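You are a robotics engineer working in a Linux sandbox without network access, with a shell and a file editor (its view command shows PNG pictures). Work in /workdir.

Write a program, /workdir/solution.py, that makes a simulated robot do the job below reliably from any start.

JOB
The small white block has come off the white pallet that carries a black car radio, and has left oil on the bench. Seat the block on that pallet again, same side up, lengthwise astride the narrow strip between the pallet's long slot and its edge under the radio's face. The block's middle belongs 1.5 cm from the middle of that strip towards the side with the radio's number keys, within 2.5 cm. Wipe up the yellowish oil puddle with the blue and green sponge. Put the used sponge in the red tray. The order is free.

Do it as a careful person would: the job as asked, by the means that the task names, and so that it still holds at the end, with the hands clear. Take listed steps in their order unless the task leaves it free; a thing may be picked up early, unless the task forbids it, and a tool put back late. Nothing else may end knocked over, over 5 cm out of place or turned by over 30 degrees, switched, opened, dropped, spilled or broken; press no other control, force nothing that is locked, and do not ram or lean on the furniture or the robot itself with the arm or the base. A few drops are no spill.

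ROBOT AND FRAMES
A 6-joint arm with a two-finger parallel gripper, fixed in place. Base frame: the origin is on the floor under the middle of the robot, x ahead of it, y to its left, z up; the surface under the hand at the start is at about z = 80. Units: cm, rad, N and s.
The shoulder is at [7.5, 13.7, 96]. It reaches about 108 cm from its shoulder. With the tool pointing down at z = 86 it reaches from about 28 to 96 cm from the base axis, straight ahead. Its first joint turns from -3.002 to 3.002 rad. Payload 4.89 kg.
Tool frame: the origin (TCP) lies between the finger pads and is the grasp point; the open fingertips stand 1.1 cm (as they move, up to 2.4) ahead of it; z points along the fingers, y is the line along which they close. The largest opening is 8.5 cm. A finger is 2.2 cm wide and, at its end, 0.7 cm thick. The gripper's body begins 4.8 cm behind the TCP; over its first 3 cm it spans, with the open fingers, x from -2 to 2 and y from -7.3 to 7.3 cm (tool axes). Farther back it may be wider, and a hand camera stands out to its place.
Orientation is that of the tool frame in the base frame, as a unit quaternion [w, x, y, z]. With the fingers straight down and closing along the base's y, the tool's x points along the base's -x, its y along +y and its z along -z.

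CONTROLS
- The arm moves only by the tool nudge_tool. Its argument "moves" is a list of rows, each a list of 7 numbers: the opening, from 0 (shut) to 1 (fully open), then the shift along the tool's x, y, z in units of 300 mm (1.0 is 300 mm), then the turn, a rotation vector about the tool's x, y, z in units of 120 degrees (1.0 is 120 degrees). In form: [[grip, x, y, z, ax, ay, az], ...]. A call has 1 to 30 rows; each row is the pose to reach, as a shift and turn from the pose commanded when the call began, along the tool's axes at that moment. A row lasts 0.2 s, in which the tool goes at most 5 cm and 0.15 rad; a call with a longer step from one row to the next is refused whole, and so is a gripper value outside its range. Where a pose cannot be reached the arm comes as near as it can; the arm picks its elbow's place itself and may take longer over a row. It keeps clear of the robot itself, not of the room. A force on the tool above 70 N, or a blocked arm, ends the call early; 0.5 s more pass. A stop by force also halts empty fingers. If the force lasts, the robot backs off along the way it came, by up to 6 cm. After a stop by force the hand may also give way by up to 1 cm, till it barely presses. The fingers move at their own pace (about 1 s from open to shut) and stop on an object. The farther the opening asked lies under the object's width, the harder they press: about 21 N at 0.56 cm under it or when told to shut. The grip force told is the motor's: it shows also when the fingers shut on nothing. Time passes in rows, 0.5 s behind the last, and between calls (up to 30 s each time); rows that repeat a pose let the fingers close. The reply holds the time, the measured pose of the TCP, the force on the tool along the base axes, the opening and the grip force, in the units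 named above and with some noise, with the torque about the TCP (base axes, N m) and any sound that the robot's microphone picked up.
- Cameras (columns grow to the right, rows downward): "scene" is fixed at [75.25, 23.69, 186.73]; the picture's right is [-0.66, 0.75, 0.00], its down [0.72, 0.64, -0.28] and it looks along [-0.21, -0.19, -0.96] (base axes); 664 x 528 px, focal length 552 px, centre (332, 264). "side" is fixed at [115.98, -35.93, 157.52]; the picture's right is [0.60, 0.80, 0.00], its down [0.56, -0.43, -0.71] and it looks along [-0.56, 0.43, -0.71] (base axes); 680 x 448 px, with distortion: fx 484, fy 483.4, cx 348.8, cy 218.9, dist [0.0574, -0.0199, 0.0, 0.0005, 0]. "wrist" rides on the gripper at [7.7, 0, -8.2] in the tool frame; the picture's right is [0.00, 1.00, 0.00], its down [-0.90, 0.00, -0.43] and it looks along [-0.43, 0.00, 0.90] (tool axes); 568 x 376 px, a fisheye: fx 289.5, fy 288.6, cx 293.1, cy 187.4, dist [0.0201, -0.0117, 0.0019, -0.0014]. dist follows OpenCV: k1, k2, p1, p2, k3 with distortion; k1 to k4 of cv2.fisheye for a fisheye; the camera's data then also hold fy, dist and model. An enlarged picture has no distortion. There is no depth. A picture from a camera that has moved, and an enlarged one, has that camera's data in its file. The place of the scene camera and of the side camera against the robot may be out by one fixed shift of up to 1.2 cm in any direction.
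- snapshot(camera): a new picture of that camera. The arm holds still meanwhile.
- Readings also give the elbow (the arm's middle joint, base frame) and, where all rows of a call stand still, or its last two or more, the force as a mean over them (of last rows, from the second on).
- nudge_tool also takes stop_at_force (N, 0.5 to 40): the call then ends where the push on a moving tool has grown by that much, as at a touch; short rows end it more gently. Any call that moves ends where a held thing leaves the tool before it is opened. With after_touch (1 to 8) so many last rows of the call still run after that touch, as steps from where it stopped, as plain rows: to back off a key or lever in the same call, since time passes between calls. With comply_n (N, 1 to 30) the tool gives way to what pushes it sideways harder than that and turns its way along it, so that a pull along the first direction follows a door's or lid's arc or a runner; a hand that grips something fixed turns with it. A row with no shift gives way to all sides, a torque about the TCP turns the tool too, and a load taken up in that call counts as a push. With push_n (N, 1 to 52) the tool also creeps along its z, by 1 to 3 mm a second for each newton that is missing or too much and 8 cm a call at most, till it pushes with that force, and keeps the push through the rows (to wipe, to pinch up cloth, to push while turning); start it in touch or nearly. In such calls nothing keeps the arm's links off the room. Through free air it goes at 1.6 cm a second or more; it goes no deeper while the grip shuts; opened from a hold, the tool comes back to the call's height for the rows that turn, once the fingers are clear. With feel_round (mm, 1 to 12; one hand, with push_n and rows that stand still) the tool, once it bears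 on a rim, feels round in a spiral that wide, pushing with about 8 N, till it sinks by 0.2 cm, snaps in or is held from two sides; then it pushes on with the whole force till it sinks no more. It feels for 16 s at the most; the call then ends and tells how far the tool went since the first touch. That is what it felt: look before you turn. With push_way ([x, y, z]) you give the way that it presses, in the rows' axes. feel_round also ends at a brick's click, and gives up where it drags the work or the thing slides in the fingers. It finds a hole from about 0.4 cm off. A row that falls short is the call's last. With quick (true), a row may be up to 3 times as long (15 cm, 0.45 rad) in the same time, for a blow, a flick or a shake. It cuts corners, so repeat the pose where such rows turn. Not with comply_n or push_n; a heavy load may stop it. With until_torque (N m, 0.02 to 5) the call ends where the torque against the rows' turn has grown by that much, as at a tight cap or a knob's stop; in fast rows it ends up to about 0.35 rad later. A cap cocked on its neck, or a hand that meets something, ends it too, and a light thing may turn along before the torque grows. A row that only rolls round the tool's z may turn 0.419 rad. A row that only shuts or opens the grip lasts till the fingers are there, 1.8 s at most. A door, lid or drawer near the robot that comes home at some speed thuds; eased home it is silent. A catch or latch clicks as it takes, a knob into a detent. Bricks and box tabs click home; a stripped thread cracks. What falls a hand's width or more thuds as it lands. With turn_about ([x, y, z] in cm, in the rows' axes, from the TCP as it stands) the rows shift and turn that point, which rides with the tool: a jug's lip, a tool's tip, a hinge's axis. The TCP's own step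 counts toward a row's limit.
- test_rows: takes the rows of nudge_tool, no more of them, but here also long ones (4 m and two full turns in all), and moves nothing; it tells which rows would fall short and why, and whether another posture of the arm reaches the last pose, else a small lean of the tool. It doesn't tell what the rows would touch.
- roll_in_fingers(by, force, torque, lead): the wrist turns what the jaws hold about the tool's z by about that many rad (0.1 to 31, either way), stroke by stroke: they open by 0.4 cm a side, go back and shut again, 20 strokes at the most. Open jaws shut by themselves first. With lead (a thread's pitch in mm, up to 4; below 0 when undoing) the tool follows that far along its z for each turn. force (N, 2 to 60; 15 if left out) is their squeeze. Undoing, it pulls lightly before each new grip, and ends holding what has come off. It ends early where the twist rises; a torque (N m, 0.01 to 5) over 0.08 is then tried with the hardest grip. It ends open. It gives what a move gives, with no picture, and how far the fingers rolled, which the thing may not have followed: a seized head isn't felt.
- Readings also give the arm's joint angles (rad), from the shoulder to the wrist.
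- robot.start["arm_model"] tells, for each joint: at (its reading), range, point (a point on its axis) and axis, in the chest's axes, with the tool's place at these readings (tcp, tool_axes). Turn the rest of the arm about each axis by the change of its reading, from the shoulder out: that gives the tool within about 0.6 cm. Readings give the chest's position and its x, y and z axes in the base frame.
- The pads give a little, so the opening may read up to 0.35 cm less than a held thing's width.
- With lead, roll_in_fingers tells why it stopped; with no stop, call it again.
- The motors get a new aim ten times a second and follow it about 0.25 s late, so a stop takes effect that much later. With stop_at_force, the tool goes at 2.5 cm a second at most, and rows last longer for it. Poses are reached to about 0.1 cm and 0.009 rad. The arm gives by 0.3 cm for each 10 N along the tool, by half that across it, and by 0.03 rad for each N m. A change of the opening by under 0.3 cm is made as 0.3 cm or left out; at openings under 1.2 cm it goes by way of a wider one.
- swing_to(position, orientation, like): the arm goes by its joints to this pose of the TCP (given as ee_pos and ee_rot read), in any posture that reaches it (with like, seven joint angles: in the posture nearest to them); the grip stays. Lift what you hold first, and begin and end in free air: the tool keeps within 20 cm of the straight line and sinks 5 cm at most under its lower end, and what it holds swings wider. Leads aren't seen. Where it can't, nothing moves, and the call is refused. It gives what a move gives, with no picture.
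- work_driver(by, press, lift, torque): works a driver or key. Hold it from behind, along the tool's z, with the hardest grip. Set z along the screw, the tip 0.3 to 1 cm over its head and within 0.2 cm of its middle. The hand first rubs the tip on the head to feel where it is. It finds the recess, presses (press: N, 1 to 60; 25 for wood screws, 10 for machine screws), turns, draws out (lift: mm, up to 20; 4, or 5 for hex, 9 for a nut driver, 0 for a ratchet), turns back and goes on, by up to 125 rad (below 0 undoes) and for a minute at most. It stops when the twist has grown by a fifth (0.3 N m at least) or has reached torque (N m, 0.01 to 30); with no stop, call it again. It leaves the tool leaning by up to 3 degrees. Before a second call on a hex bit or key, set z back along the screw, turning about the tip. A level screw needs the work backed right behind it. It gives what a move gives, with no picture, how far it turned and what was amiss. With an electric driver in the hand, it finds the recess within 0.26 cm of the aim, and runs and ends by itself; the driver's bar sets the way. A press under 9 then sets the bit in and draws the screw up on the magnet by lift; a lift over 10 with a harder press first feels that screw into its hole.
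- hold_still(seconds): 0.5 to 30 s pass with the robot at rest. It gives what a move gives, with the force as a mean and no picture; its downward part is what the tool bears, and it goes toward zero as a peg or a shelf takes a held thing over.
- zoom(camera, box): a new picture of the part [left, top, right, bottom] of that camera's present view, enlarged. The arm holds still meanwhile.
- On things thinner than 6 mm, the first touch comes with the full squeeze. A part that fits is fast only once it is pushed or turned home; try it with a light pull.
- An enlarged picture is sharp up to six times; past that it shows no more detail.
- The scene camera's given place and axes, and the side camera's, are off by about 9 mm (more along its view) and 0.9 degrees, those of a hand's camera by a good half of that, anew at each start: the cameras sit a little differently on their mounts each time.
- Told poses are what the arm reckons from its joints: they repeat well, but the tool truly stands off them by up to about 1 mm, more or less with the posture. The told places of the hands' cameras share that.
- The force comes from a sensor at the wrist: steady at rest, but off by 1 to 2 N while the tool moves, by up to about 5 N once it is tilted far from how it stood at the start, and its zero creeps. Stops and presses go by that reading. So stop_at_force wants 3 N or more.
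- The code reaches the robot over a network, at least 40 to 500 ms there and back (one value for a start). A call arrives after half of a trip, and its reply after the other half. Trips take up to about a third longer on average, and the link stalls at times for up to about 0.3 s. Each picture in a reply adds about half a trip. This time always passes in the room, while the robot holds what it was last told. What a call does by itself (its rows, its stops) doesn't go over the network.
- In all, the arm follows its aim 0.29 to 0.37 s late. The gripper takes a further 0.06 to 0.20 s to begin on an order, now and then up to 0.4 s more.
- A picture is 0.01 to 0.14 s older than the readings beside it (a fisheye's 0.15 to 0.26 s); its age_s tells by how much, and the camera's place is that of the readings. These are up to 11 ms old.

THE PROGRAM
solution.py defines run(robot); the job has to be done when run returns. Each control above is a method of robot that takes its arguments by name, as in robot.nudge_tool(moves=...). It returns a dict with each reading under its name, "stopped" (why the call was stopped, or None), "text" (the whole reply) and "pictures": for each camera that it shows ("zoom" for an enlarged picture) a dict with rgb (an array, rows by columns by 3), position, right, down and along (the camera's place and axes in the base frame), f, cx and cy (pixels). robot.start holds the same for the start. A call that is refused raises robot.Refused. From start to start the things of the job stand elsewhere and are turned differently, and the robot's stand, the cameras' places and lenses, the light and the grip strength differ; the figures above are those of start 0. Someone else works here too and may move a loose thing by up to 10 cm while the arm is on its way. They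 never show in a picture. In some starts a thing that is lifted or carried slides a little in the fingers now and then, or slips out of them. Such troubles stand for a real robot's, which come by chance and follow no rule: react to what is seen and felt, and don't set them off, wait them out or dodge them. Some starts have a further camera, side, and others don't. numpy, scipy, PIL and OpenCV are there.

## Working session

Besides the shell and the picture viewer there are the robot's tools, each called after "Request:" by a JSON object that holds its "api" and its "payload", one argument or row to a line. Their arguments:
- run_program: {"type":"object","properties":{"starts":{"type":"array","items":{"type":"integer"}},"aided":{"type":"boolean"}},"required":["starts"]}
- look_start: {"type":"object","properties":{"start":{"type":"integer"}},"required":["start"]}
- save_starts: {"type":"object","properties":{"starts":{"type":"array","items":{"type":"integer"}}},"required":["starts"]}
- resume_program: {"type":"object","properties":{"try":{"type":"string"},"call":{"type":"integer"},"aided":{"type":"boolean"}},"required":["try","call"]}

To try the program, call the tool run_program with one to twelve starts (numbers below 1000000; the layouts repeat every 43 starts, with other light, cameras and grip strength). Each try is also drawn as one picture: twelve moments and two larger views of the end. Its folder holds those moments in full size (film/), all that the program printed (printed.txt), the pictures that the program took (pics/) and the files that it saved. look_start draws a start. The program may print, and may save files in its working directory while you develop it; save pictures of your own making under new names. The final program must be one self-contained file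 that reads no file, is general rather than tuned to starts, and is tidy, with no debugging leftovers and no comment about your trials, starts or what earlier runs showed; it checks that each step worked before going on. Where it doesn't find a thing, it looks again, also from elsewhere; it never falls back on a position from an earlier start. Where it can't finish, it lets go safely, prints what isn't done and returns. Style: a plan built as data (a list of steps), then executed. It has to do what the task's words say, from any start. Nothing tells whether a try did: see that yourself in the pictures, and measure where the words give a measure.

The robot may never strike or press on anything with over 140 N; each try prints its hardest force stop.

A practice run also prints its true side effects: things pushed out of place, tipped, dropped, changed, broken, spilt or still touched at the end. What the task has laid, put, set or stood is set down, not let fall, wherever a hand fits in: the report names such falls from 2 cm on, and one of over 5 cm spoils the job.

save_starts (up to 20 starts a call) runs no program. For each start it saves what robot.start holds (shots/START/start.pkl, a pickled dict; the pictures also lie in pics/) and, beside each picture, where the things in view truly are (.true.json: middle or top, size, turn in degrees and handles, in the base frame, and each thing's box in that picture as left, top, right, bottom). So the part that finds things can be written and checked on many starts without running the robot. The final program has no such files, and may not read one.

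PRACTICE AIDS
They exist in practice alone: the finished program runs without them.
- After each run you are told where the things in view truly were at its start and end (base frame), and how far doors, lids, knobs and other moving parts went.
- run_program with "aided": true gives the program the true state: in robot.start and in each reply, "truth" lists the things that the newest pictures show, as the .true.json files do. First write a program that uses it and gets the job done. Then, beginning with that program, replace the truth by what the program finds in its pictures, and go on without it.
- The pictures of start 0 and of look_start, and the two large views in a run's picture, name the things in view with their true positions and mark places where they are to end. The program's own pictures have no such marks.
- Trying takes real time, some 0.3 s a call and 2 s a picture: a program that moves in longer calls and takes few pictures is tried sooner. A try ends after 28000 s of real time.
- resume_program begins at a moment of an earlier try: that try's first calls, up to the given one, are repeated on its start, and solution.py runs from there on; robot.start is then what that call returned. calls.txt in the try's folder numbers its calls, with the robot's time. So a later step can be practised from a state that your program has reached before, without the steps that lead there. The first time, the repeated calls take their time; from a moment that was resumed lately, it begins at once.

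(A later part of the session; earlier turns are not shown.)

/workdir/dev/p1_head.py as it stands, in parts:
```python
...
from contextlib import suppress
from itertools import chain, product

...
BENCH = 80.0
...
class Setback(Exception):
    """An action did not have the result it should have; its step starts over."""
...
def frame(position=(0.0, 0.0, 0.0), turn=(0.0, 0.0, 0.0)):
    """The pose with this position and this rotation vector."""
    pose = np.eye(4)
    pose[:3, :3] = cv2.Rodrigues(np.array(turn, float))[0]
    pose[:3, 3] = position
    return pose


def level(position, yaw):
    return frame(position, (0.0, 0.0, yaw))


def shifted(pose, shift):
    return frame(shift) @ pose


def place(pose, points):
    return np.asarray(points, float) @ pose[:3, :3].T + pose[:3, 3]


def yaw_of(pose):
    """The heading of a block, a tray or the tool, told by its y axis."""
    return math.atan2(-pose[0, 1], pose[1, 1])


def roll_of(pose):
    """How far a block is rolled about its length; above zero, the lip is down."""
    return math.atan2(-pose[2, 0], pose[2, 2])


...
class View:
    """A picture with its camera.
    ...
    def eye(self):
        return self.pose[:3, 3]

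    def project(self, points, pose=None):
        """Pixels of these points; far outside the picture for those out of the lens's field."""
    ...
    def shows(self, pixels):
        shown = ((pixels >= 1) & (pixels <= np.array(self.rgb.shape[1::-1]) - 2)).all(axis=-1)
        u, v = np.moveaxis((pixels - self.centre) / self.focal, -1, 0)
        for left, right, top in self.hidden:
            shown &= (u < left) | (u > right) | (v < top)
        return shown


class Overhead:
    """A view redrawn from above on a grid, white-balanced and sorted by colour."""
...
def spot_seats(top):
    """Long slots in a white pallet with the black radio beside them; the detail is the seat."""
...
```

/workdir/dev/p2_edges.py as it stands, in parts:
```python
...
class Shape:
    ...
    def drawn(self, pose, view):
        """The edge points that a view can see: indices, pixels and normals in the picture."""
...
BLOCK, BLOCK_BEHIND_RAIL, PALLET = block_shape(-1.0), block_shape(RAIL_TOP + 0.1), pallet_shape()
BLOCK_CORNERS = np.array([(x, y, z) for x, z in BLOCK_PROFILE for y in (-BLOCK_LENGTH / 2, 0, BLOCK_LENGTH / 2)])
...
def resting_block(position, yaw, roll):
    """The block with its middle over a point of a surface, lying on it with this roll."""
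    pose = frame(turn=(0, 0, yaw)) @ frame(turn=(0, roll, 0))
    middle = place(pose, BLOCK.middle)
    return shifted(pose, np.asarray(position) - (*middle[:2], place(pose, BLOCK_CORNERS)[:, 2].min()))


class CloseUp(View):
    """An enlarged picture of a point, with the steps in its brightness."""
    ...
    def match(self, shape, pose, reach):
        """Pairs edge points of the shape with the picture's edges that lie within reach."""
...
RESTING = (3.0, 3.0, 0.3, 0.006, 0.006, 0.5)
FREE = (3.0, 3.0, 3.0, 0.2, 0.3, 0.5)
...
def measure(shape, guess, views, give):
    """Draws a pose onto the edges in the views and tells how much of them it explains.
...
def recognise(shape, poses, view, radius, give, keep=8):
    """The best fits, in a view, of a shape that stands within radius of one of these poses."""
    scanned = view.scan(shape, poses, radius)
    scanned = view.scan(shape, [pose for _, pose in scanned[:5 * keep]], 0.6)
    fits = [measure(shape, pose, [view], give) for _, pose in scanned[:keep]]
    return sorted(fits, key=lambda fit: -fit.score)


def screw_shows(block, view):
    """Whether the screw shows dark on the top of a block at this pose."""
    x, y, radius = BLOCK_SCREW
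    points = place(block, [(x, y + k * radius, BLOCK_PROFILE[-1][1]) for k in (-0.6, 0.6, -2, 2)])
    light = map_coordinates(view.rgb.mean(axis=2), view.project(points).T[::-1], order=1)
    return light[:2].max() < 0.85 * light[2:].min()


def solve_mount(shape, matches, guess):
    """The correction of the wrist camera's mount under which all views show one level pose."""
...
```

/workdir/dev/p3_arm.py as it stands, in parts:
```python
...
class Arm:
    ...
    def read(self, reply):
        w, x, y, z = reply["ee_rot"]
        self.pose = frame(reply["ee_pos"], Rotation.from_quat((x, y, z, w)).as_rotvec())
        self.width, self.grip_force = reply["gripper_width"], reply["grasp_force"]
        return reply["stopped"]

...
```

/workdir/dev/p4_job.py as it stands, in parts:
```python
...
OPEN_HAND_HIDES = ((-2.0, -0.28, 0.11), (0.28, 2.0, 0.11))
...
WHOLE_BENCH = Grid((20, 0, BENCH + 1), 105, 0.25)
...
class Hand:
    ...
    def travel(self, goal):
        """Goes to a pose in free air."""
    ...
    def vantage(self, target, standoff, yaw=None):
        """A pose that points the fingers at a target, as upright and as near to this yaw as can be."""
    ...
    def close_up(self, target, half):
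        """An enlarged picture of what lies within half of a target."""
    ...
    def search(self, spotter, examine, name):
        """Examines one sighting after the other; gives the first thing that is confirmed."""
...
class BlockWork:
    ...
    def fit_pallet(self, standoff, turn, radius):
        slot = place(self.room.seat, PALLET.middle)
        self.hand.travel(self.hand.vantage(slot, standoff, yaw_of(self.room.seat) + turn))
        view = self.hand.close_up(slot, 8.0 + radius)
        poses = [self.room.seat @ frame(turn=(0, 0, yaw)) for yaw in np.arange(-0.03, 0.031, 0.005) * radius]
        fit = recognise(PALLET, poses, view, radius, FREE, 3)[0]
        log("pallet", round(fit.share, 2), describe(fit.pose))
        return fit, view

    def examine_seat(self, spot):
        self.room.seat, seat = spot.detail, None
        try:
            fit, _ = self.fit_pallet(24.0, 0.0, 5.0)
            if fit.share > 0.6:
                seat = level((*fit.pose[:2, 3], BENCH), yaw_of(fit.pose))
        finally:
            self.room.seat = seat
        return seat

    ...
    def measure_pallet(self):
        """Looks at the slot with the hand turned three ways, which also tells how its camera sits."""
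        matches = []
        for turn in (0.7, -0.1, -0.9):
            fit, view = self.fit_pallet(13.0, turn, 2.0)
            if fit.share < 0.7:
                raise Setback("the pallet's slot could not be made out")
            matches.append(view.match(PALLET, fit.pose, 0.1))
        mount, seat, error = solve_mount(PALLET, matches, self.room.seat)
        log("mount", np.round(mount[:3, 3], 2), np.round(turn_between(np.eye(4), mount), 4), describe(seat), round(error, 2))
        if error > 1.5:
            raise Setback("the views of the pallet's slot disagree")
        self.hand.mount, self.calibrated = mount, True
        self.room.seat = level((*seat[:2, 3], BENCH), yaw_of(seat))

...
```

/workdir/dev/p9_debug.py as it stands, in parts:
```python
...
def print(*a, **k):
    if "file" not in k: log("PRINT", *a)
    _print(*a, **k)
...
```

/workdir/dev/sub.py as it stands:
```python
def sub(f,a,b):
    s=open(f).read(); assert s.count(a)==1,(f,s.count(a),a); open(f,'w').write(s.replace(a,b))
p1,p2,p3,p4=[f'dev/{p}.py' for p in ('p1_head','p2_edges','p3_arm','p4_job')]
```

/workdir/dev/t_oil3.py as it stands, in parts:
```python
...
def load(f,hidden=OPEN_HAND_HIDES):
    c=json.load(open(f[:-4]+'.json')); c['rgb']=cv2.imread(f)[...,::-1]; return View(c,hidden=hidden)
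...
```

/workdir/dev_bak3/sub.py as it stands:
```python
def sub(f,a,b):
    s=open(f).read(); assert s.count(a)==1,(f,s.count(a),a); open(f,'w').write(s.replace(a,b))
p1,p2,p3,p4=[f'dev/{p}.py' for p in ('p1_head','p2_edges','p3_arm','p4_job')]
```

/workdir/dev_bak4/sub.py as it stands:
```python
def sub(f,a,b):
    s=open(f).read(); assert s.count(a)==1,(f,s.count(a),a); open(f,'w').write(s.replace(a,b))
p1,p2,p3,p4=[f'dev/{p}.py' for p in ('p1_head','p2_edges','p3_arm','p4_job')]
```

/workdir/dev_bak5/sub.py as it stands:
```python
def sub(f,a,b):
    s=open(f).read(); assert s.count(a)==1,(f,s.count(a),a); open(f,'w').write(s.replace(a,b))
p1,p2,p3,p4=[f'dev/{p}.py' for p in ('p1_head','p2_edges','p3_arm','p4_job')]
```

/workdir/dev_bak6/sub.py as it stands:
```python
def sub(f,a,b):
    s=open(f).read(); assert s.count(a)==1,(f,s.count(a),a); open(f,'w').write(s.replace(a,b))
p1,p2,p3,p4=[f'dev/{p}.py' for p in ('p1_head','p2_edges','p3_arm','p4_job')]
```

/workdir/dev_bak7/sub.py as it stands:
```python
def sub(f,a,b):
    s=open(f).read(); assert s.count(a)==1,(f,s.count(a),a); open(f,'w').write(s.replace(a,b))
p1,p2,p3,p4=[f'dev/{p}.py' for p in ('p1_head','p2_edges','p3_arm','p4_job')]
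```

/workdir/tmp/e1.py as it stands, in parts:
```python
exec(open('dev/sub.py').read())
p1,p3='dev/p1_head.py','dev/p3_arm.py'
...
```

```bash
cd /workdir && cat dev/p2_edges.py; ls runs/035_start1007/pics/*.png | tr '\n' ' '; python3 - <<'EOF'
import cv2,glob,numpy as np
rows=[]
for d in ('035_start1007','035_start1010','035_start1001'):
    fs=sorted(glob.glob(f'runs/{d}/pics/*_zoom.png'))[:6]
    print([cv2.imread(f).shape for f in fs])
    rows.append(np.hstack([cv2.resize(cv2.imread(f),(260,260),interpolation=cv2.INTER_AREA) for f in fs]))
cv2.imwrite('tmp/a.png',np.vstack(rows))
EOF
```

```text
# ---------------------------------------------------------------- measuring things by their edges

class Shape:
    """Points along a thing's edges. Where lit is set, the brighter side is left of each edge."""

    def __init__(self, lines, solids=(), lit=False, lowest=-1.0, spacing=0.3):
        points, tangents, lengths = [], [], []
        for line in lines:
            for start, end in zip(np.array(line[:-1], float), np.array(line[1:], float)):
                length = np.linalg.norm(end - start)
                count = math.ceil(length / spacing - 1e-6)
                points += [start + (end - start) * (k + 0.5) / count for k in range(count)]
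                tangents += [(end - start) / max(length, 1e-9)] * count
                lengths += [length / max(count, 1)] * count
        kept = np.array(points)[:, 2] > lowest
        self.points, self.tangents, self.lengths = (np.array(part)[kept] for part in (points, tangents, lengths))
        self.solids, self.lit = np.array(solids), lit
        self.middle = (np.min(points, axis=0) + np.max(points, axis=0)) / 2

    def drawn(self, pose, view):
        """The edge points that a view can see: indices, pixels and normals in the picture."""
        eye = place(np.linalg.inv(pose), view.eye)
        clear = np.ones(len(self.points), bool)
        for low, high in self.solids:
            limits = (np.array([low + 0.03, high - 0.03])[:, None] - self.points) / (eye - self.points + 1e-9)
            clear &= np.maximum(limits.min(axis=0).max(axis=1), 0) > limits.max(axis=0).min(axis=1)
        index = np.nonzero(clear)[0]
        pixels = view.project(place(pose, self.points[index]))
        along = view.project(place(pose, self.points[index] + 0.01 * self.tangents[index])) - pixels
        along /= np.linalg.norm(along, axis=1, keepdims=True) + 1e-9
        return index, pixels, np.column_stack([along[:, 1], -along[:, 0]])


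def block_shape(lowest):
    half = BLOCK_LENGTH / 2
    ends = [[(x, y, z) for x, z in BLOCK_PROFILE + BLOCK_PROFILE[:1]] for y in (-half, half)]
    sides = [[(x, -half, z), (x, half, z)] for x, z in BLOCK_PROFILE]
    (back, foot), (inner, _), _, (tip, under), (_, top), _ = BLOCK_PROFILE
    x, y, radius = BLOCK_SCREW
    screw = [(x, y, top) + radius * heading(a) for a in np.linspace(0, math.tau, 17)]
    solids = [((back, -half, foot), (inner, half, top)), ((back, -half, under), (tip, half, top))]
    return Shape(ends + sides + [screw], solids, lowest=lowest)


def pallet_shape():
    width = SLOT_FAR - SLOT_NEAR
    outline = rounded_rectangle(SLOT_LENGTH, width, (0.4, width / 2), 6)
    slot = [(SLOT_NEAR + width / 2 + b, SLOT_MIDDLE + a, PALLET_TOP) for a, b in outline]
    edge = [(PALLET_EDGE, SLOT_MIDDLE + 7, PALLET_TOP), (PALLET_EDGE, SLOT_MIDDLE - 7, PALLET_TOP)]
    return Shape([slot + slot[:1], edge], lit=True)


BLOCK, BLOCK_BEHIND_RAIL, PALLET = block_shape(-1.0), block_shape(RAIL_TOP + 0.1), pallet_shape()
BLOCK_CORNERS = np.array([(x, y, z) for x, z in BLOCK_PROFILE for y in (-BLOCK_LENGTH / 2, 0, BLOCK_LENGTH / 2)])
RESTING_ROLLS = (0.0, math.pi / 4, -math.pi / 2, math.pi)


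def resting_block(position, yaw, roll):
    """The block with its middle over a point of a surface, lying on it with this roll."""
    pose = frame(turn=(0, 0, yaw)) @ frame(turn=(0, roll, 0))
    middle = place(pose, BLOCK.middle)
    return shifted(pose, np.asarray(position) - (*middle[:2], place(pose, BLOCK_CORNERS)[:, 2].min()))


class CloseUp(View):
    """An enlarged picture of a point, with the steps in its brightness."""

    STEP = 0.012
    DIRECTIONS = 16

    def __init__(self, picture, mount, target):
        super().__init__(picture, mount)
        self.scale = self.focal[0] / ((target - self.eye) @ self.pose[:3, 2])
        light = np.log(self.rgb.mean(axis=2) + 15)
        fine = max(self.scale / 30, 1.3)
        sharp, soft = (np.array(np.gradient(cv2.GaussianBlur(light, (0, 0), blur))[::-1]) * fine
                       for blur in (fine, 3.5 * fine))
        self.slopes = (sharp - soft) * (np.linalg.norm(sharp, axis=0) > np.linalg.norm(soft, axis=0))

    def steps(self, pixels, normals, lit):
        """How clearly (0 to 1) and how steeply the brightness steps along these normals."""
        slope = np.stack([map_coordinates(s, (pixels[..., 1], pixels[..., 0]), order=1) for s in self.slopes], -1)
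        rise = (slope * normals).sum(axis=-1)
        rise = rise if lit else abs(rise)
        return np.clip(rise / self.STEP, 0, 1) * (rise > 0.88 * np.linalg.norm(slope, axis=-1)), rise

    def scan(self, shape, poses, radius):
        """Slides each pose over the picture; gives (score, pose) at its best place, best first."""
        cell = max(round(self.scale / 9), 1)
        reach = round(radius * self.scale / cell)
        strength = np.linalg.norm(self.slopes, axis=0)
        maps = []
        for angle in np.arange(self.DIRECTIONS) * math.tau / self.DIRECTIONS:
            rise = self.slopes[0] * math.cos(angle) + self.slopes[1] * math.sin(angle)
            rise = rise if shape.lit else abs(rise)
            edge = (np.clip(rise / self.STEP / 1.5, 0, 1) * (rise > 0.92 * strength)).astype(np.float32)
            edge = cv2.dilate(cv2.blur(edge, (3, 3)), np.ones((cell + 2, cell + 2)))[::cell, ::cell]
            maps.append(np.pad(edge - 0.5, 2 * reach + 1))
        results = []
        for pose in poses:
            index, pixels, normals = shape.drawn(pose, self)
            corners = np.round(pixels / cell).astype(int) + reach + 1
            bins = np.round(np.arctan2(normals[:, 1], normals[:, 0]) / math.tau * self.DIRECTIONS).astype(int)
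            total = np.zeros((2 * reach + 1,) * 2, np.float32)
            for (u, v), k, length in zip(corners, bins % self.DIRECTIONS, shape.lengths[index]):
                window = maps[k][max(v, 0):v + len(total), max(u, 0):u + len(total)]
                if window.shape == total.shape:
                    total += length * window
            shift = (np.array(np.unravel_index(total.argmax(), total.shape)[::-1]) - reach) * cell
            middle = place(pose, shape.middle)
            moved = self.ground(self.project(middle) + shift, middle[2])
            results.append((total.max(), shifted(pose, moved - middle)))
        return sorted(results, key=lambda result: -result[0])

    def match(self, shape, pose, reach):
        """Pairs edge points of the shape with the picture's edges that lie within reach."""
        index, pixels, normals = shape.drawn(pose, self)
        offsets = np.linspace(-1, 1, 41) * reach * self.scale
        clarity, rise = self.steps(pixels[:, None] + offsets[:, None] * normals[:, None], normals[:, None], shape.lit)
        peak = np.zeros(rise.shape, bool)
        peak[:, 1:-1] = (rise[:, 1:-1] >= rise[:, :-2]) & (rise[:, 1:-1] > rise[:, 2:])
        merit = peak * clarity * np.sqrt(np.clip(rise, 0, 6 * self.STEP)) * np.exp(-np.linspace(-1, 1, 41) ** 2)
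        best = merit.argmax(axis=1)
        weight = (clarity * peak)[np.arange(len(best)), best] * shape.lengths[index]
        return Match(self, shape.points[index], pixels + offsets[best, None] * normals, normals, weight,
                     (shape.lengths[index] * self.shows(pixels)).sum())


Match = namedtuple("Match", "view points pixels normals weights length")
Measure = namedtuple("Measure", "pose score share")

# How far a pose may give while it is fitted: shifts along and turns about x, y and the vertical.
LEVEL = (5.0, 5.0, 0.1, 0.003, 0.003, 1.0)
RESTING = (3.0, 3.0, 0.3, 0.006, 0.006, 0.5)
FREE = (3.0, 3.0, 3.0, 0.2, 0.3, 0.5)
HELD = (1.0, 1.0, 1.0, 0.003, 0.3, 0.003)
FIXED = (0.02, 0.02, 0.02, 0.005, 0.005, 0.005)
MOUNT_GIVE = (0.5, 0.5, 0.5, 0.01, 0.01, 0.01)
VIEW_GIVE = (0.05, 0.05, 0.05)


def nudged(pose, middle, change):
    """A pose shifted and turned about a point of its own, in level axes of its own heading."""
    axes = level(place(pose, middle), yaw_of(pose))
    return axes @ frame(change[:3], change[3:6]) @ np.linalg.inv(axes) @ pose


def misfits(match, pose, camera=None):
    """Distances of matched points from their edges, weighted, in units of the usual error."""
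    pixels = match.view.project(place(pose, match.points), camera)
    miss = ((pixels - match.pixels) * match.normals).sum(axis=1) / match.view.scale / 0.03
    return miss / np.sqrt(1 + abs(miss) / 2) * np.sqrt(match.weights)


def measure(shape, guess, views, give):
    """Draws a pose onto the edges in the views and tells how much of them it explains.

    The pose is that for the last view; the earlier views may be out against it by a little.
    """
    def poses(x):
        pose = nudged(guess, shape.middle, x)
        return [shifted(pose, shift) for shift in x[6:].reshape(-1, 3)] + [pose]

    def paired(x, reach):
        return [view.match(shape, pose, reach) for view, pose in zip(views, poses(x))]

    def residuals(x, matches):
        return np.concatenate([*map(misfits, matches, poses(x)), x / give])

    give = give + VIEW_GIVE * (len(views) - 1)
    change = np.zeros(len(give))
    scale = np.r_[1, 1, 1, 0.3, 0.3, 0.3, np.ones(len(give) - 6)]
    for reach in (0.35, 0.25, 0.15, 0.1):
        change = least_squares(residuals, change, x_scale=scale, max_nfev=8, args=(paired(change, reach),)).x
    matches = paired(change, 0.08)
    found = sum(np.maximum(m.weights - 0.1 * misfits(m, pose) ** 2, 0).sum() for m, pose in zip(matches, poses(change)))
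    length = sum(m.length for m in matches)
    return Measure(poses(change)[-1], (found - 0.5 * length) / len(views), found / max(length, 10 * len(views)))


def recognise(shape, poses, view, radius, give, keep=8):
    """The best fits, in a view, of a shape that stands within radius of one of these poses."""
    scanned = view.scan(shape, poses, radius)
    scanned = view.scan(shape, [pose for _, pose in scanned[:5 * keep]], 0.6)
    fits = [measure(shape, pose, [view], give) for _, pose in scanned[:keep]]
    return sorted(fits, key=lambda fit: -fit.score)


def screw_shows(block, view):
    """Whether the screw shows dark on the top of a block at this pose."""
    x, y, radius = BLOCK_SCREW
    points = place(block, [(x, y + k * radius, BLOCK_PROFILE[-1][1]) for k in (-0.6, 0.6, -2, 2)])
    light = map_coordinates(view.rgb.mean(axis=2), view.project(points).T[::-1], order=1)
    return light[:2].max() < 0.85 * light[2:].min()


def solve_mount(shape, matches, guess):
    """The correction of the wrist camera's mount under which all views show one level pose."""
    def residuals(x):
        pose, mount = nudged(guess, shape.middle, x), frame(x[6:9], x[9:])
        return np.concatenate([misfits(m, pose, m.view.told @ mount) for m in matches] + [x / (LEVEL + MOUNT_GIVE)])

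    result = least_squares(residuals, np.zeros(12), x_scale=(1, 1, 1, 0.1, 0.1, 0.1) * 2)
    error = math.sqrt(2 * result.cost / sum(m.weights.sum() for m in matches))
    return frame(result.x[6:9], result.x[9:]), nudged(guess, shape.middle, result.x), error

runs/035_start1007/pics/000_scene.png runs/035_start1007/pics/000_side.png runs/035_start1007/pics/000_wrist.png runs/035_start1007/pics/004_zoom.png runs/035_start1007/pics/008_zoom.png runs/035_start1007/pics/014_zoom.png runs/035_start1007/pics/018_zoom.png runs/035_start1007/pics/024_zoom.png runs/035_start1007/pics/027_zoom.png [(568, 568, 3), (568, 568, 3), (568, 568, 3), (568, 568, 3), (568, 568, 3), (568, 568, 3)]
[(568, 568, 3), (568, 568, 3), (568, 568, 3), (568, 568, 3), (568, 568, 3), (568, 568, 3)]
[(568, 568, 3), (568, 568, 3), (568, 568, 3), (568, 568, 3), (568, 568, 3), (568, 568, 3)]
```

View /workdir/tmp/a.png

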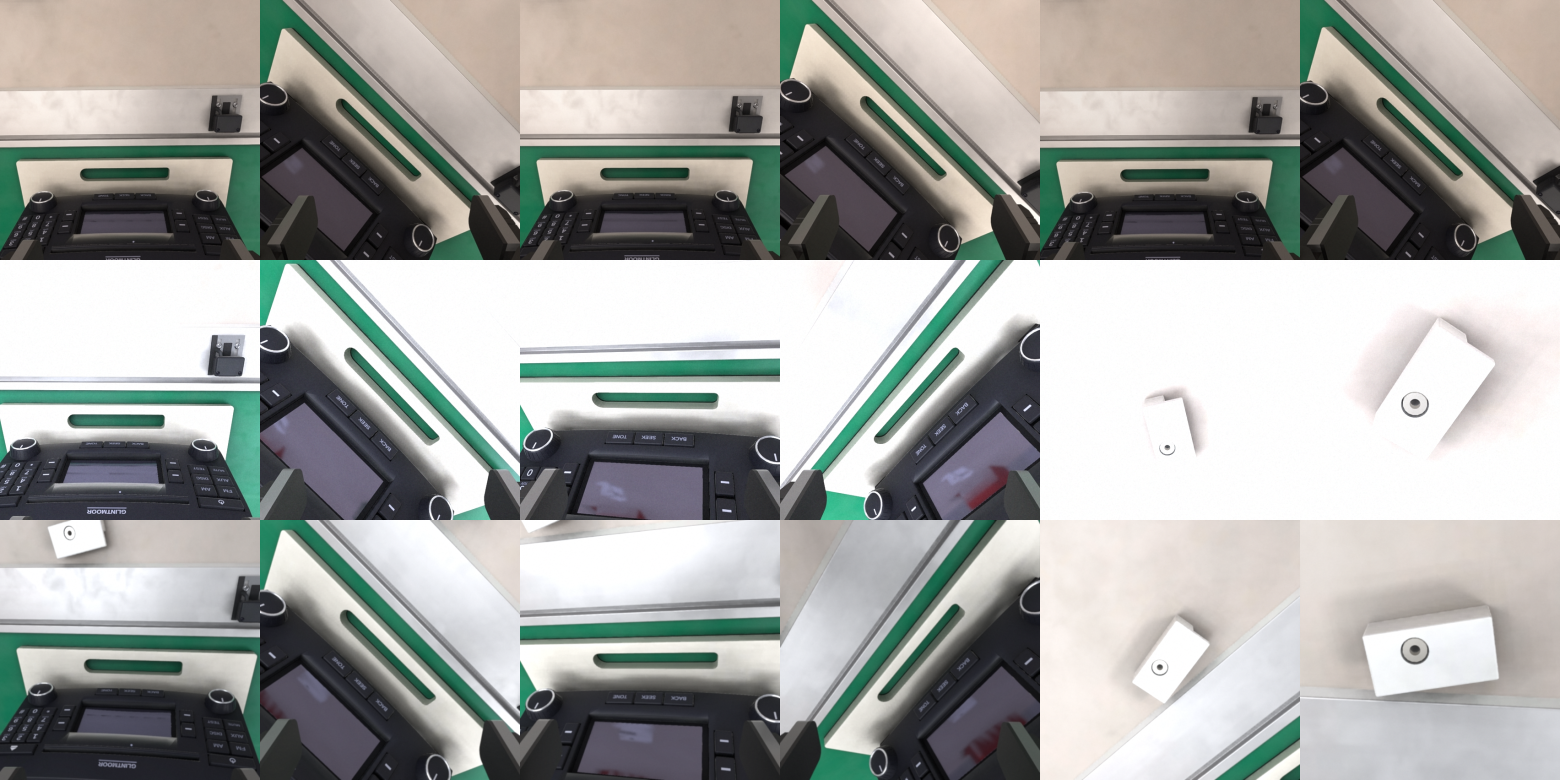

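```bash
cd /workdir && cat > dev/load.py <<'EOF'
import sys,glob,json,random,time,pickle
src=''.join(open(f'/workdir/dev/{p}.py').read()+'\n' for p in ('p1_head','p2_edges','p3_arm','p4_job')); exec(src)
def log(*a): pass
def describe(p): return f'{np.round(p[:3,3],2)} yaw {math.degrees(yaw_of(p)):.1f}'
def describe_block(p): return f'{np.round(place(p,BLOCK.middle),2)} yaw {math.degrees(yaw_of(p)):.1f} roll {math.degrees(roll_of(p)):.1f} pitch {math.degrees(math.asin(p[2,1])):.1f}'
def pic(f):
    c=json.load(open(f[:-4]+'.json')); c['rgb']=cv2.imread(f)[...,::-1]; return c
def draw(view,shape,pose,size=400,col=(0,0,255)):
    im=np.ascontiguousarray(view.rgb[...,::-1].astype('u1'))
    for p in shape.drawn(pose,view)[1]: cv2.circle(im,tuple(np.round(p).astype(int).tolist()),2,col,-1)
    return cv2.resize(im,(size,size),interpolation=cv2.INTER_AREA)
EOF
cat > tmp/t1.py <<'EOF'
exec(open('dev/load.py').read())
d='runs/035_start1007/pics/'
sp=[s for f in ('000_scene.png','000_side.png','000_wrist.png') for s in spot_seats(Overhead(View(pic(d+f)),WHOLE_BENCH))]
for s in sp: print(s.score,describe(s.detail))
seat=max(sp,key=lambda s:s.score).detail
tiles=[]
for f,radius in (('004_zoom.png',5.0),('008_zoom.png',2.0)):
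    p=pic(d+f); print(p['position'],p['along'],p['f'])
    v=CloseUp(p,np.eye(4),place(seat,PALLET.middle))
    poses=[seat@frame(turn=(0,0,y)) for y in np.arange(-0.03,0.031,0.005)*radius]
    fits=recognise(PALLET,poses,v,radius,FREE,3)
    print([(round(f.share,2),describe(f.pose)) for f in fits])
    tiles+=[draw(v,PALLET,seat),draw(v,PALLET,fits[0].pose)]
    seat=level((*fits[0].pose[:2,3],BENCH),yaw_of(fits[0].pose))
cv2.imwrite('tmp/a.png',np.hstack(tiles))
EOF
python3 tmp/t1.py; cat runs/035_start1007/pics/000_wrist.json | head -c 600
```

```text
0.8669673055242391 [87.89 14.95 80.  ] yaw 44.6
[82.64, 11.87, 112.82] [0.3058, 0.3001, -0.9036] 586.2
[(np.float64(0.85), '[89.47 16.45 82.6 ] yaw 44.4'), (np.float64(0.85), '[89.08 16.35 83.65] yaw 44.3'), (np.float64(0.61), '[89.66 16.28 82.53] yaw 48.8')]
[80.24, 9.51, 98.64] [0.4147, 0.5107, -0.7531] 510.2
[(np.float64(0.63), '[89.62 15.54 78.12] yaw 44.7'), (np.float64(0.62), '[87.45 15.45 80.61] yaw 45.0'), (np.float64(0.62), '[87.28 14.46 81.91] yaw 44.9')]
{"position": [42.78, -24.78, 123.0], "right": [0.0, 1.0, 0.0008], "down": [0.9027, -0.0004, 0.4303], "along": [0.4303, 0.0007, -0.9027], "f": 289.5, "cx": 293.1, "cy": 187.4, "fy": 288.6, "dist": [0.0201, -0.0117, 0.0019, -0.0014], "model": "fisheye", "age_s": 0.192}
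```

View /workdir/tmp/a.png

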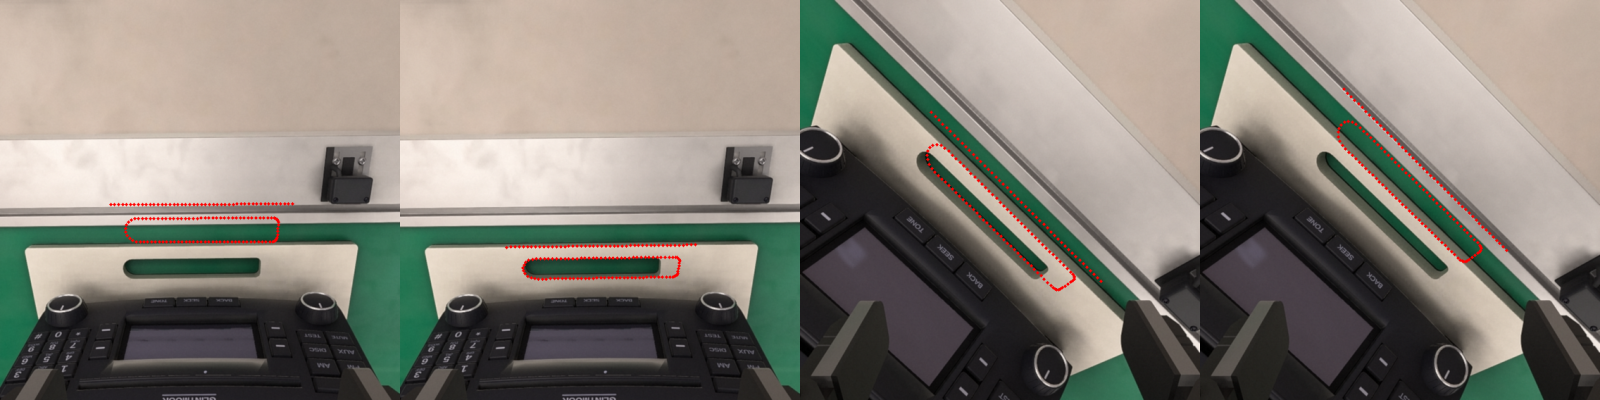

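```bash
cd /workdir && cat > tmp/t2.py <<'EOF'
exec(open('dev/load.py').read())
import re
ms={}
for f in glob.glob('runs/*/log.txt'):
    for l in open(f):
        m=re.match(r'mount \[(.*?)\] \[(.*?)\]',l)
        if m: ms[f.split('start')[1].split('/')[0]]=[float(x) for x in (m[1]+' '+m[2]).split()]
a=np.array(list(ms.values())); print(len(a),'sd',a.std(0).round(3),'mean',a.mean(0).round(3),'\nmin',a.min(0),'\nmax',a.max(0))
d='runs/035_start1007/pics/'
seat=level((90.85,16.95,80),math.radians(45))
for f in ('004_zoom.png','008_zoom.png'):
    v=CloseUp(pic(d+f),np.eye(4),place(seat,PALLET.middle))
    poses=[shifted(seat,k*-v.pose[:3,2]) for k in np.arange(-4,4.1,1)]
    fits=recognise(PALLET,poses,v,2.0,FREE,3)
    print([(round(float(f.share),2),describe(f.pose),np.round((f.pose[:3,3]-seat[:3,3])@v.pose[:3,:3],2)) for f in fits])
br={}
for f in glob.glob('runs/*/pics/000_wrist.png')+glob.glob('shots/*/pics/*wrist.png'):
    s=re.search(r'start(\d+)/|shots/(\d+)/',f); s=int(s[1] or s[2])
    if s in br: continue
    im=cv2.imread(f)[20:200,150:420].reshape(-1,3); br[s]=(np.percentile(im.mean(1),70),(im.min(1)>=250).mean())
print(len(br)); print([(s,int(b[0]),round(float(b[1]),2)) for s,b in sorted(br.items(),key=lambda kv:-kv[1][0])[:14]]); print(np.percentile([b[0] for b in br.values()],[0,5,25,50,75,90,95]))
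EOF
python3 tmp/t2.py
```

```text
72 sd [0.265 0.319 0.595 0.004 0.004 0.003] mean [-0.023 -0.169 -0.126 -0.006  0.001  0.004] 
min [-0.59   -1.12   -1.5    -0.0147 -0.0083 -0.0038] 
max [0.44   0.48   1.56   0.0022 0.0104 0.0094]
[(0.94, '[91.27 17.03 77.82] yaw 44.8', array([-0.24, -0.61,  2.12])), (0.94, '[91.27 17.03 77.82] yaw 44.8', array([-0.24, -0.61,  2.12])), (0.94, '[91.27 17.03 77.81] yaw 44.8', array([-0.24, -0.61,  2.13]))]
[(0.96, '[91.78 17.35 78.3 ] yaw 44.5', array([-0.08, -0.64,  1.87])), (0.96, '[91.79 17.35 78.3 ] yaw 44.6', array([-0.09, -0.64,  1.88])), (0.96, '[91.79 17.37 78.28] yaw 44.5', array([-0.08, -0.64,  1.9 ]))]
137
[(1010, 255, 0.8), (124, 254, 0.5), (23, 244, 0.02), (167, 231, 0.01), (36, 230, 0.0), (269, 230, 0.0), (177, 230, 0.0), (50, 229, 0.0), (91, 228, 0.0), (272, 228, 0.0), (179, 226, 0.0), (92, 226, 0.0), (78, 225, 0.0), (10, 224, 0.0)]
[155.         175.93333333 189.66666667 202.         213.
 223.93333333 229.46666667]
```

```bash
cd /workdir && python3 - <<'EOF'
import cv2,glob,numpy as np
d='runs/035_start1010/pics/'
fs=sorted(glob.glob(d+'*.png'),key=lambda f:int(f.split('/')[-1].split('_')[0]))
print([f.split('/')[-1][:-4] for f in fs[:24]])
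w=[f for f in fs if 'wrist' in f][:3]
rows=[np.hstack([cv2.resize(cv2.imread(f),(400,265),interpolation=cv2.INTER_AREA) for f in [d+'000_scene.png']+w])]
z=[f for f in fs if 'zoom' in f][4:8]
def stretch(f):
    im=cv2.imread(f).astype(float); return cv2.resize(np.clip((im-200)*255/55,0,255).astype('u1'),(400,400),interpolation=cv2.INTER_AREA)
rows.append(np.hstack([stretch(f) for f in z]))
cv2.imwrite('tmp/a.png',np.vstack(rows))
im=cv2.imread(z[1]); print(im[20:60,20:60].reshape(-1,3).mean(0),im[20:60,20:60].reshape(-1,3).std(0), im[200:240,380:420].reshape(-1,3).mean(0))
EOF
```

```text
['000_scene', '000_wrist', '000_side', '004_zoom', '007_zoom', '011_zoom', '014_zoom', '018_wrist', '020_zoom', '024_zoom', '028_zoom', '031_zoom', '035_zoom', '039_zoom', '042_wrist', '045_zoom', '048_zoom', '052_wrist', '053_scene', '054_side', '058_wrist', '060_zoom', '062_zoom', '066_zoom']
[254.11125 254.07625 254.1025 ] [1.24554142 1.26360039 1.24076337] [245.193125 245.105625 246.8075  ]
```

View /workdir/tmp/a.png

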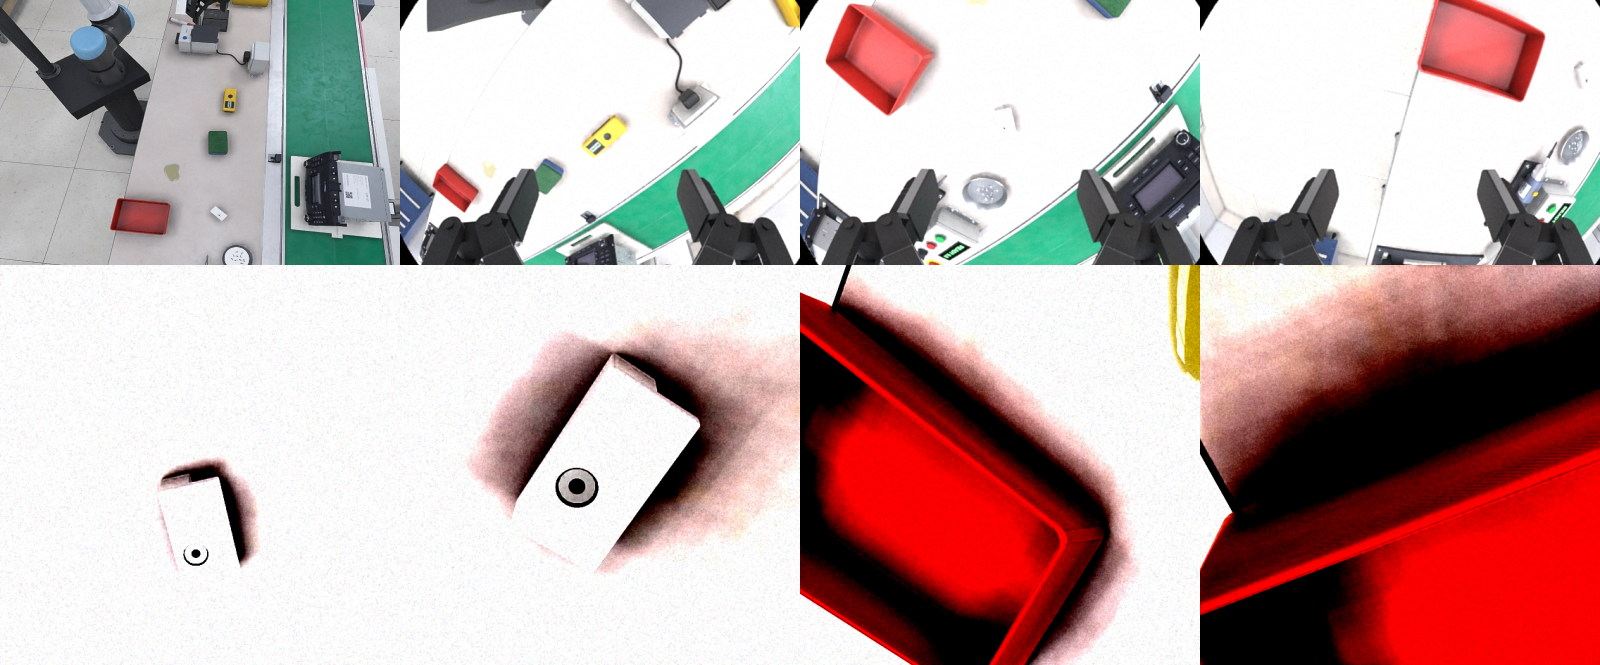

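```bash
cd /workdir && cat > tmp/e2.py <<'EOF'
exec(open('dev/sub.py').read())
sub(p4,'''        slot = place(self.room.seat, PALLET.middle)
        self.hand.travel(self.hand.vantage(slot, standoff, yaw_of(self.room.seat) + turn))
        view = self.hand.close_up(slot, 8.0 + radius)
        poses = [self.room.seat @ frame(turn=(0, 0, yaw)) for yaw in np.arange(-0.03, 0.031, 0.005) * radius]
''','''        """Looks for the slot at several depths, since the camera may sit well off along its view."""
        slot = place(self.room.seat, PALLET.middle)
        self.hand.travel(self.hand.vantage(slot, standoff, yaw_of(self.room.seat) + turn))
        view = self.hand.close_up(slot, 8.0 + radius)
        poses = [shifted(self.room.seat @ frame(turn=(0, 0, yaw)), depth * view.pose[:3, 2])
                 for yaw, depth in product(np.arange(-0.03, 0.031, 0.005) * radius, range(-3, 4))]
''')
sub(p4,'''            fit, _ = self.fit_pallet(24.0, 0.0, 5.0)
            if fit.share > 0.6:
                seat = level((*fit.pose[:2, 3], BENCH), yaw_of(fit.pose))
''','''            fit, view = self.fit_pallet(24.0, 0.0, 5.0)
            if fit.share > 0.7:
                position, along = fit.pose[:3, 3], view.pose[:3, 2]
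                seat = level(position + along * (BENCH - position[2]) / along[2], yaw_of(fit.pose))
''')
sub(p4,'''        matches = []
        for turn in (0.7, -0.1, -0.9):
            fit, view = self.fit_pallet(13.0, turn, 2.0)
            if fit.share < 0.7:
                raise Setback("the pallet's slot could not be made out")
            matches.append(view.match(PALLET, fit.pose, 0.1))
''','''        looks = (self.fit_pallet(13.0, turn, 2.0) for turn in (0.7, -0.1, -0.9, -0.5, 0.3, 0.9))
        matches = list(islice((view.match(PALLET, fit.pose, 0.1) for fit, view in looks if fit.share > 0.75), 3))
        if len(matches) < 3:
            raise Setback("the pallet's slot could not be made out")
''')
sub(p1,'from itertools import chain, product','from itertools import chain, islice, product')
sub(p2,'MOUNT_GIVE = (0.5, 0.5, 0.5,','MOUNT_GIVE = (0.5, 0.5, 1.0,')
EOF
python3 tmp/e2.py
cat >> dev/load.py <<'EOF'
def numbered(d,kind): return sorted(glob.glob(f'{d}/pics/*_{kind}.png'),key=lambda f:int(f.split('/')[-1].split('_')[0]))
def calibrate(d,n=4):
    sp=[s for f in glob.glob(d+'/pics/000_*.png') for s in spot_seats(Overhead(View(pic(f),hidden=OPEN_HAND_HIDES if 'wrist' in f else ()),WHOLE_BENCH))]
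    if not sp: return None
    seat=max(sp,key=lambda s:s.score).detail; shares=[]; matches=[]
    for k,f in enumerate(numbered(d,'zoom')[:n]):
        radius=2.0 if k else 5.0
        view=CloseUp(pic(f),np.eye(4),place(seat,PALLET.middle))
        poses=[shifted(seat@frame(turn=(0,0,yaw)),depth*view.pose[:3,2]) for yaw,depth in product(np.arange(-0.03,0.031,0.005)*radius,range(-3,4))]
        fit=recognise(PALLET,poses,view,radius,FREE,3)[0]; shares.append(round(float(fit.share),2))
        if k==0:
            p,a=fit.pose[:3,3],view.pose[:3,2]; first=seat=level(p+a*(BENCH-p[2])/a[2],yaw_of(fit.pose))
        else: matches.append(view.match(PALLET,fit.pose,0.1))
    mount,seat,error=solve_mount(PALLET,matches,seat)
    return mount,level((*seat[:2,3],BENCH),yaw_of(seat)),error,shares,np.linalg.norm(first[:3,3]-seat[:3,3])
EOF
cat > tmp/t3.py <<'EOF'
exec(open('dev/load.py').read())
from multiprocessing import Pool
def one(d):
    t=time.process_time(); r=calibrate(d,2 if '1007' in d else 4)
    return d,r,time.process_time()-t
ds=[d for r in (25,26,27,28,31,34,35) for d in sorted(glob.glob(f'runs/{r:03d}_start*'))]
res=[x for x in Pool(4).map(one,ds) if x[1]]
print(len(ds),len(res),'time',np.mean([x[2] for x in res]))
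for d,r,t in sorted(res,key=lambda x:min(x[1][3]))[:6]+[x for x in res if '1007' in x[0] or '1010' in x[0]]: print(d,r[3],round(r[2],2),np.round(r[0][:3,3],2),describe(r[1]),round(r[4],2))
print('err',np.percentile([x[1][2] for x in res],[50,90,100]),'first off',np.percentile([x[1][4] for x in res],[50,90,100]))
EOF
OMP_NUM_THREADS=1 python3 tmp/t3.py
```

```text
51 51 time 1.6635856451176472
runs/035_start1010 [0.68, 0.95, 0.93, 0.93] 0.8 [-0.07 -0.01  0.  ] [90.91 16.84 80.  ] yaw 44.9 0.19
runs/026_start37 [0.81, 0.93, 0.94, 0.93] 0.83 [-0.09  0.09 -0.01] [90.97 16.68 80.  ] yaw 44.8 0.59
runs/028_start81 [0.81, 0.96, 0.95, 0.96] 0.68 [-0.01 -0.31 -0.39] [47.49 71.08 80.  ] yaw 89.8 0.25
runs/034_start253 [0.85, 0.97, 0.95, 0.97] 0.61 [-0.11  0.33  0.25] [47.51 71.16 80.  ] yaw 89.8 0.26
runs/035_start1001 [0.85, 0.92, 0.93, 0.93] 0.86 [0.13 0.23 0.  ] [94.53 13.33 80.  ] yaw 44.8 0.62
runs/027_start37 [0.89, 0.93, 0.93, 0.93] 0.84 [-0.11  0.11 -0.03] [90.96 16.67 80.  ] yaw 44.8 0.53
runs/035_start1007 [0.94, 0.96] 0.73 [-0.24  0.29 -1.79] [91.35 16.77 80.  ] yaw 45.1 0.94
runs/035_start1010 [0.68, 0.95, 0.93, 0.93] 0.8 [-0.07 -0.01  0.  ] [90.91 16.84 80.  ] yaw 44.9 0.19
err [0.64506505 0.83201582 0.85502736] first off [0.48354967 0.8869829  1.14048345]
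```

Request:
{"api": "save_starts", "payload": {
  "starts": [2000,2001,2002,2003,2004,2005,2006,2007,2008,2009,2010,2011,2012,2013,2014,2015,2016,2017,2018,2019]
}}

```text
shots/2000: start.pkl, pics/000_scene.true.json, pics/000_wrist.true.json, pics/000_side.true.json
shots/2001: start.pkl, pics/000_scene.true.json, pics/000_wrist.true.json, pics/000_side.true.json
shots/2002: start.pkl, pics/000_scene.true.json, pics/000_wrist.true.json, pics/000_side.true.json
shots/2003: start.pkl, pics/000_scene.true.json, pics/000_wrist.true.json, pics/000_side.true.json
shots/2004: start.pkl, pics/000_scene.true.json, pics/000_wrist.true.json, pics/000_side.true.json
shots/2005: start.pkl, pics/000_scene.true.json, pics/000_wrist.true.json, pics/000_side.true.json
shots/2006: start.pkl, pics/000_scene.true.json, pics/000_wrist.true.json, pics/000_side.true.json
shots/2007: start.pkl, pics/000_scene.true.json, pics/000_wrist.true.json, pics/000_side.true.json
shots/2008: start.pkl, pics/000_scene.true.json, pics/000_wrist.true.json, pics/000_side.true.json
shots/2009: start.pkl, pics/000_scene.true.json, pics/000_wrist.true.json, pics/000_side.true.json
shots/2010: start.pkl, pics/000_scene.true.json, pics/000_wrist.true.json, pics/000_side.true.json
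shots/2011: start.pkl, pics/000_scene.true.json, pics/000_wrist.true.json, pics/000_side.true.json
shots/2012: start.pkl, pics/000_scene.true.json, pics/000_wrist.true.json, pics/000_side.true.json
shots/2013: start.pkl, pics/000_scene.true.json, pics/000_wrist.true.json, pics/000_side.true.json
shots/2014: start.pkl, pics/000_scene.true.json, pics/000_wrist.true.json, pics/000_side.true.json
shots/2015: start.pkl, pics/000_scene.true.json, pics/000_wrist.true.json, pics/000_side.true.json
shots/2016: start.pkl, pics/000_scene.true.json, pics/000_wrist.true.json, pics/000_side.true.json
shots/2017: start.pkl, pics/000_scene.true.json, pics/000_wrist.true.json, pics/000_side.true.json
shots/2018: start.pkl, pics/000_scene.true.json, pics/000_wrist.true.json, pics/000_side.true.json
shots/2019: start.pkl, pics/000_scene.true.json, pics/000_wrist.true.json, pics/000_side.true.json
```

```bash
cd /workdir && python3 - <<'EOF'
exec(open('dev/sub.py').read())
sub(p4,'''            if fit.share > 0.7:
                position, along''','''            if fit.share > 0.6:
                position, along''')
EOF
cat > tmp/t4.py <<'EOF'
exec(open('dev/load.py').read())
d='runs/035_start1010'
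mount,seat,*_=calibrate(d)
true=resting_block((82.0,-5.9,80),math.radians(9+90),0)
seen=[];tiles=[]
for f in numbered(d,'zoom')[4:]:
    c=json.load(open(f[:-4]+'.json')); key=np.r_[c['position'],np.array(c['along'])*20,np.array(c['right'])*10]
    if any(np.linalg.norm(key-k)<1.5 for k,_ in seen): continue
    seen.append((key,f))
print(len(numbered(d,'zoom')),len(seen))
json.dump([f for _,f in seen],open('tmp/z1010.json','w'))
low=[(k[2],f) for k,f in seen if k[2]<96.5]
print([(round(z,1),f.split('/')[-1]) for z,f in low])
for z,f in low[:5]: tiles.append(cv2.resize(cv2.imread(f),(240,240),interpolation=cv2.INTER_AREA))
for _,f in seen:
    v=CloseUp(pic(f),mount,place(true,BLOCK.middle))
    if v.shows(v.project(place(true,BLOCK_CORNERS))).all():
        m=max((measure(BLOCK,true@frame(turn=(0,0,t)),[v],RESTING) for t in (0,math.pi)),key=lambda m:m.score)
        print(f.split('/')[-1],round(v.scale),round(m.share,2),round(m.score,1),describe_block(m.pose),screw_shows(m.pose,v))
cv2.imwrite('tmp/a.png',np.hstack(tiles))
EOF
python3 tmp/t4.py 2>&1 | head -40
```

```text
917 82
[(np.float64(96.3), '039_zoom.png'), (np.float64(94.4), '113_zoom.png'), (np.float64(93.2), '260_zoom.png'), (np.float64(94.0), '288_zoom.png'), (np.float64(95.2), '668_zoom.png'), (np.float64(91.6), '934_zoom.png'), (np.float64(95.6), '1280_zoom.png'), (np.float64(94.1), '1420_zoom.png'), (np.float64(93.5), '1868_zoom.png'), (np.float64(93.6), '2202_zoom.png'), (np.float64(95.3), '2283_zoom.png'), (np.float64(94.6), '2570_zoom.png'), (np.float64(91.8), '3055_zoom.png'), (np.float64(92.8), '3354_zoom.png'), (np.float64(93.6), '3708_zoom.png')]
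020_zoom.png 32 0.58 2.6 [81.88 -5.7  81.05] yaw 98.4 roll 0.0 pitch -0.1 False
024_zoom.png 53 0.66 5.0 [81.87 -5.78 80.92] yaw 98.7 roll -0.0 pitch -0.1 False
934_zoom.png 60 0.56 1.8 [81.85 -5.72 80.8 ] yaw 98.9 roll -0.3 pitch 0.0 False
943_zoom.png 33 0.65 4.6 [81.88 -5.72 81.1 ] yaw 98.5 roll -0.0 pitch -0.0 False
969_zoom.png 32 0.59 2.8 [81.85 -5.77 81.  ] yaw 98.5 roll 0.1 pitch -0.1 False
1001_zoom.png 36 0.64 4.4 [81.89 -5.74 81.01] yaw 99.0 roll -0.1 pitch -0.1 False
```

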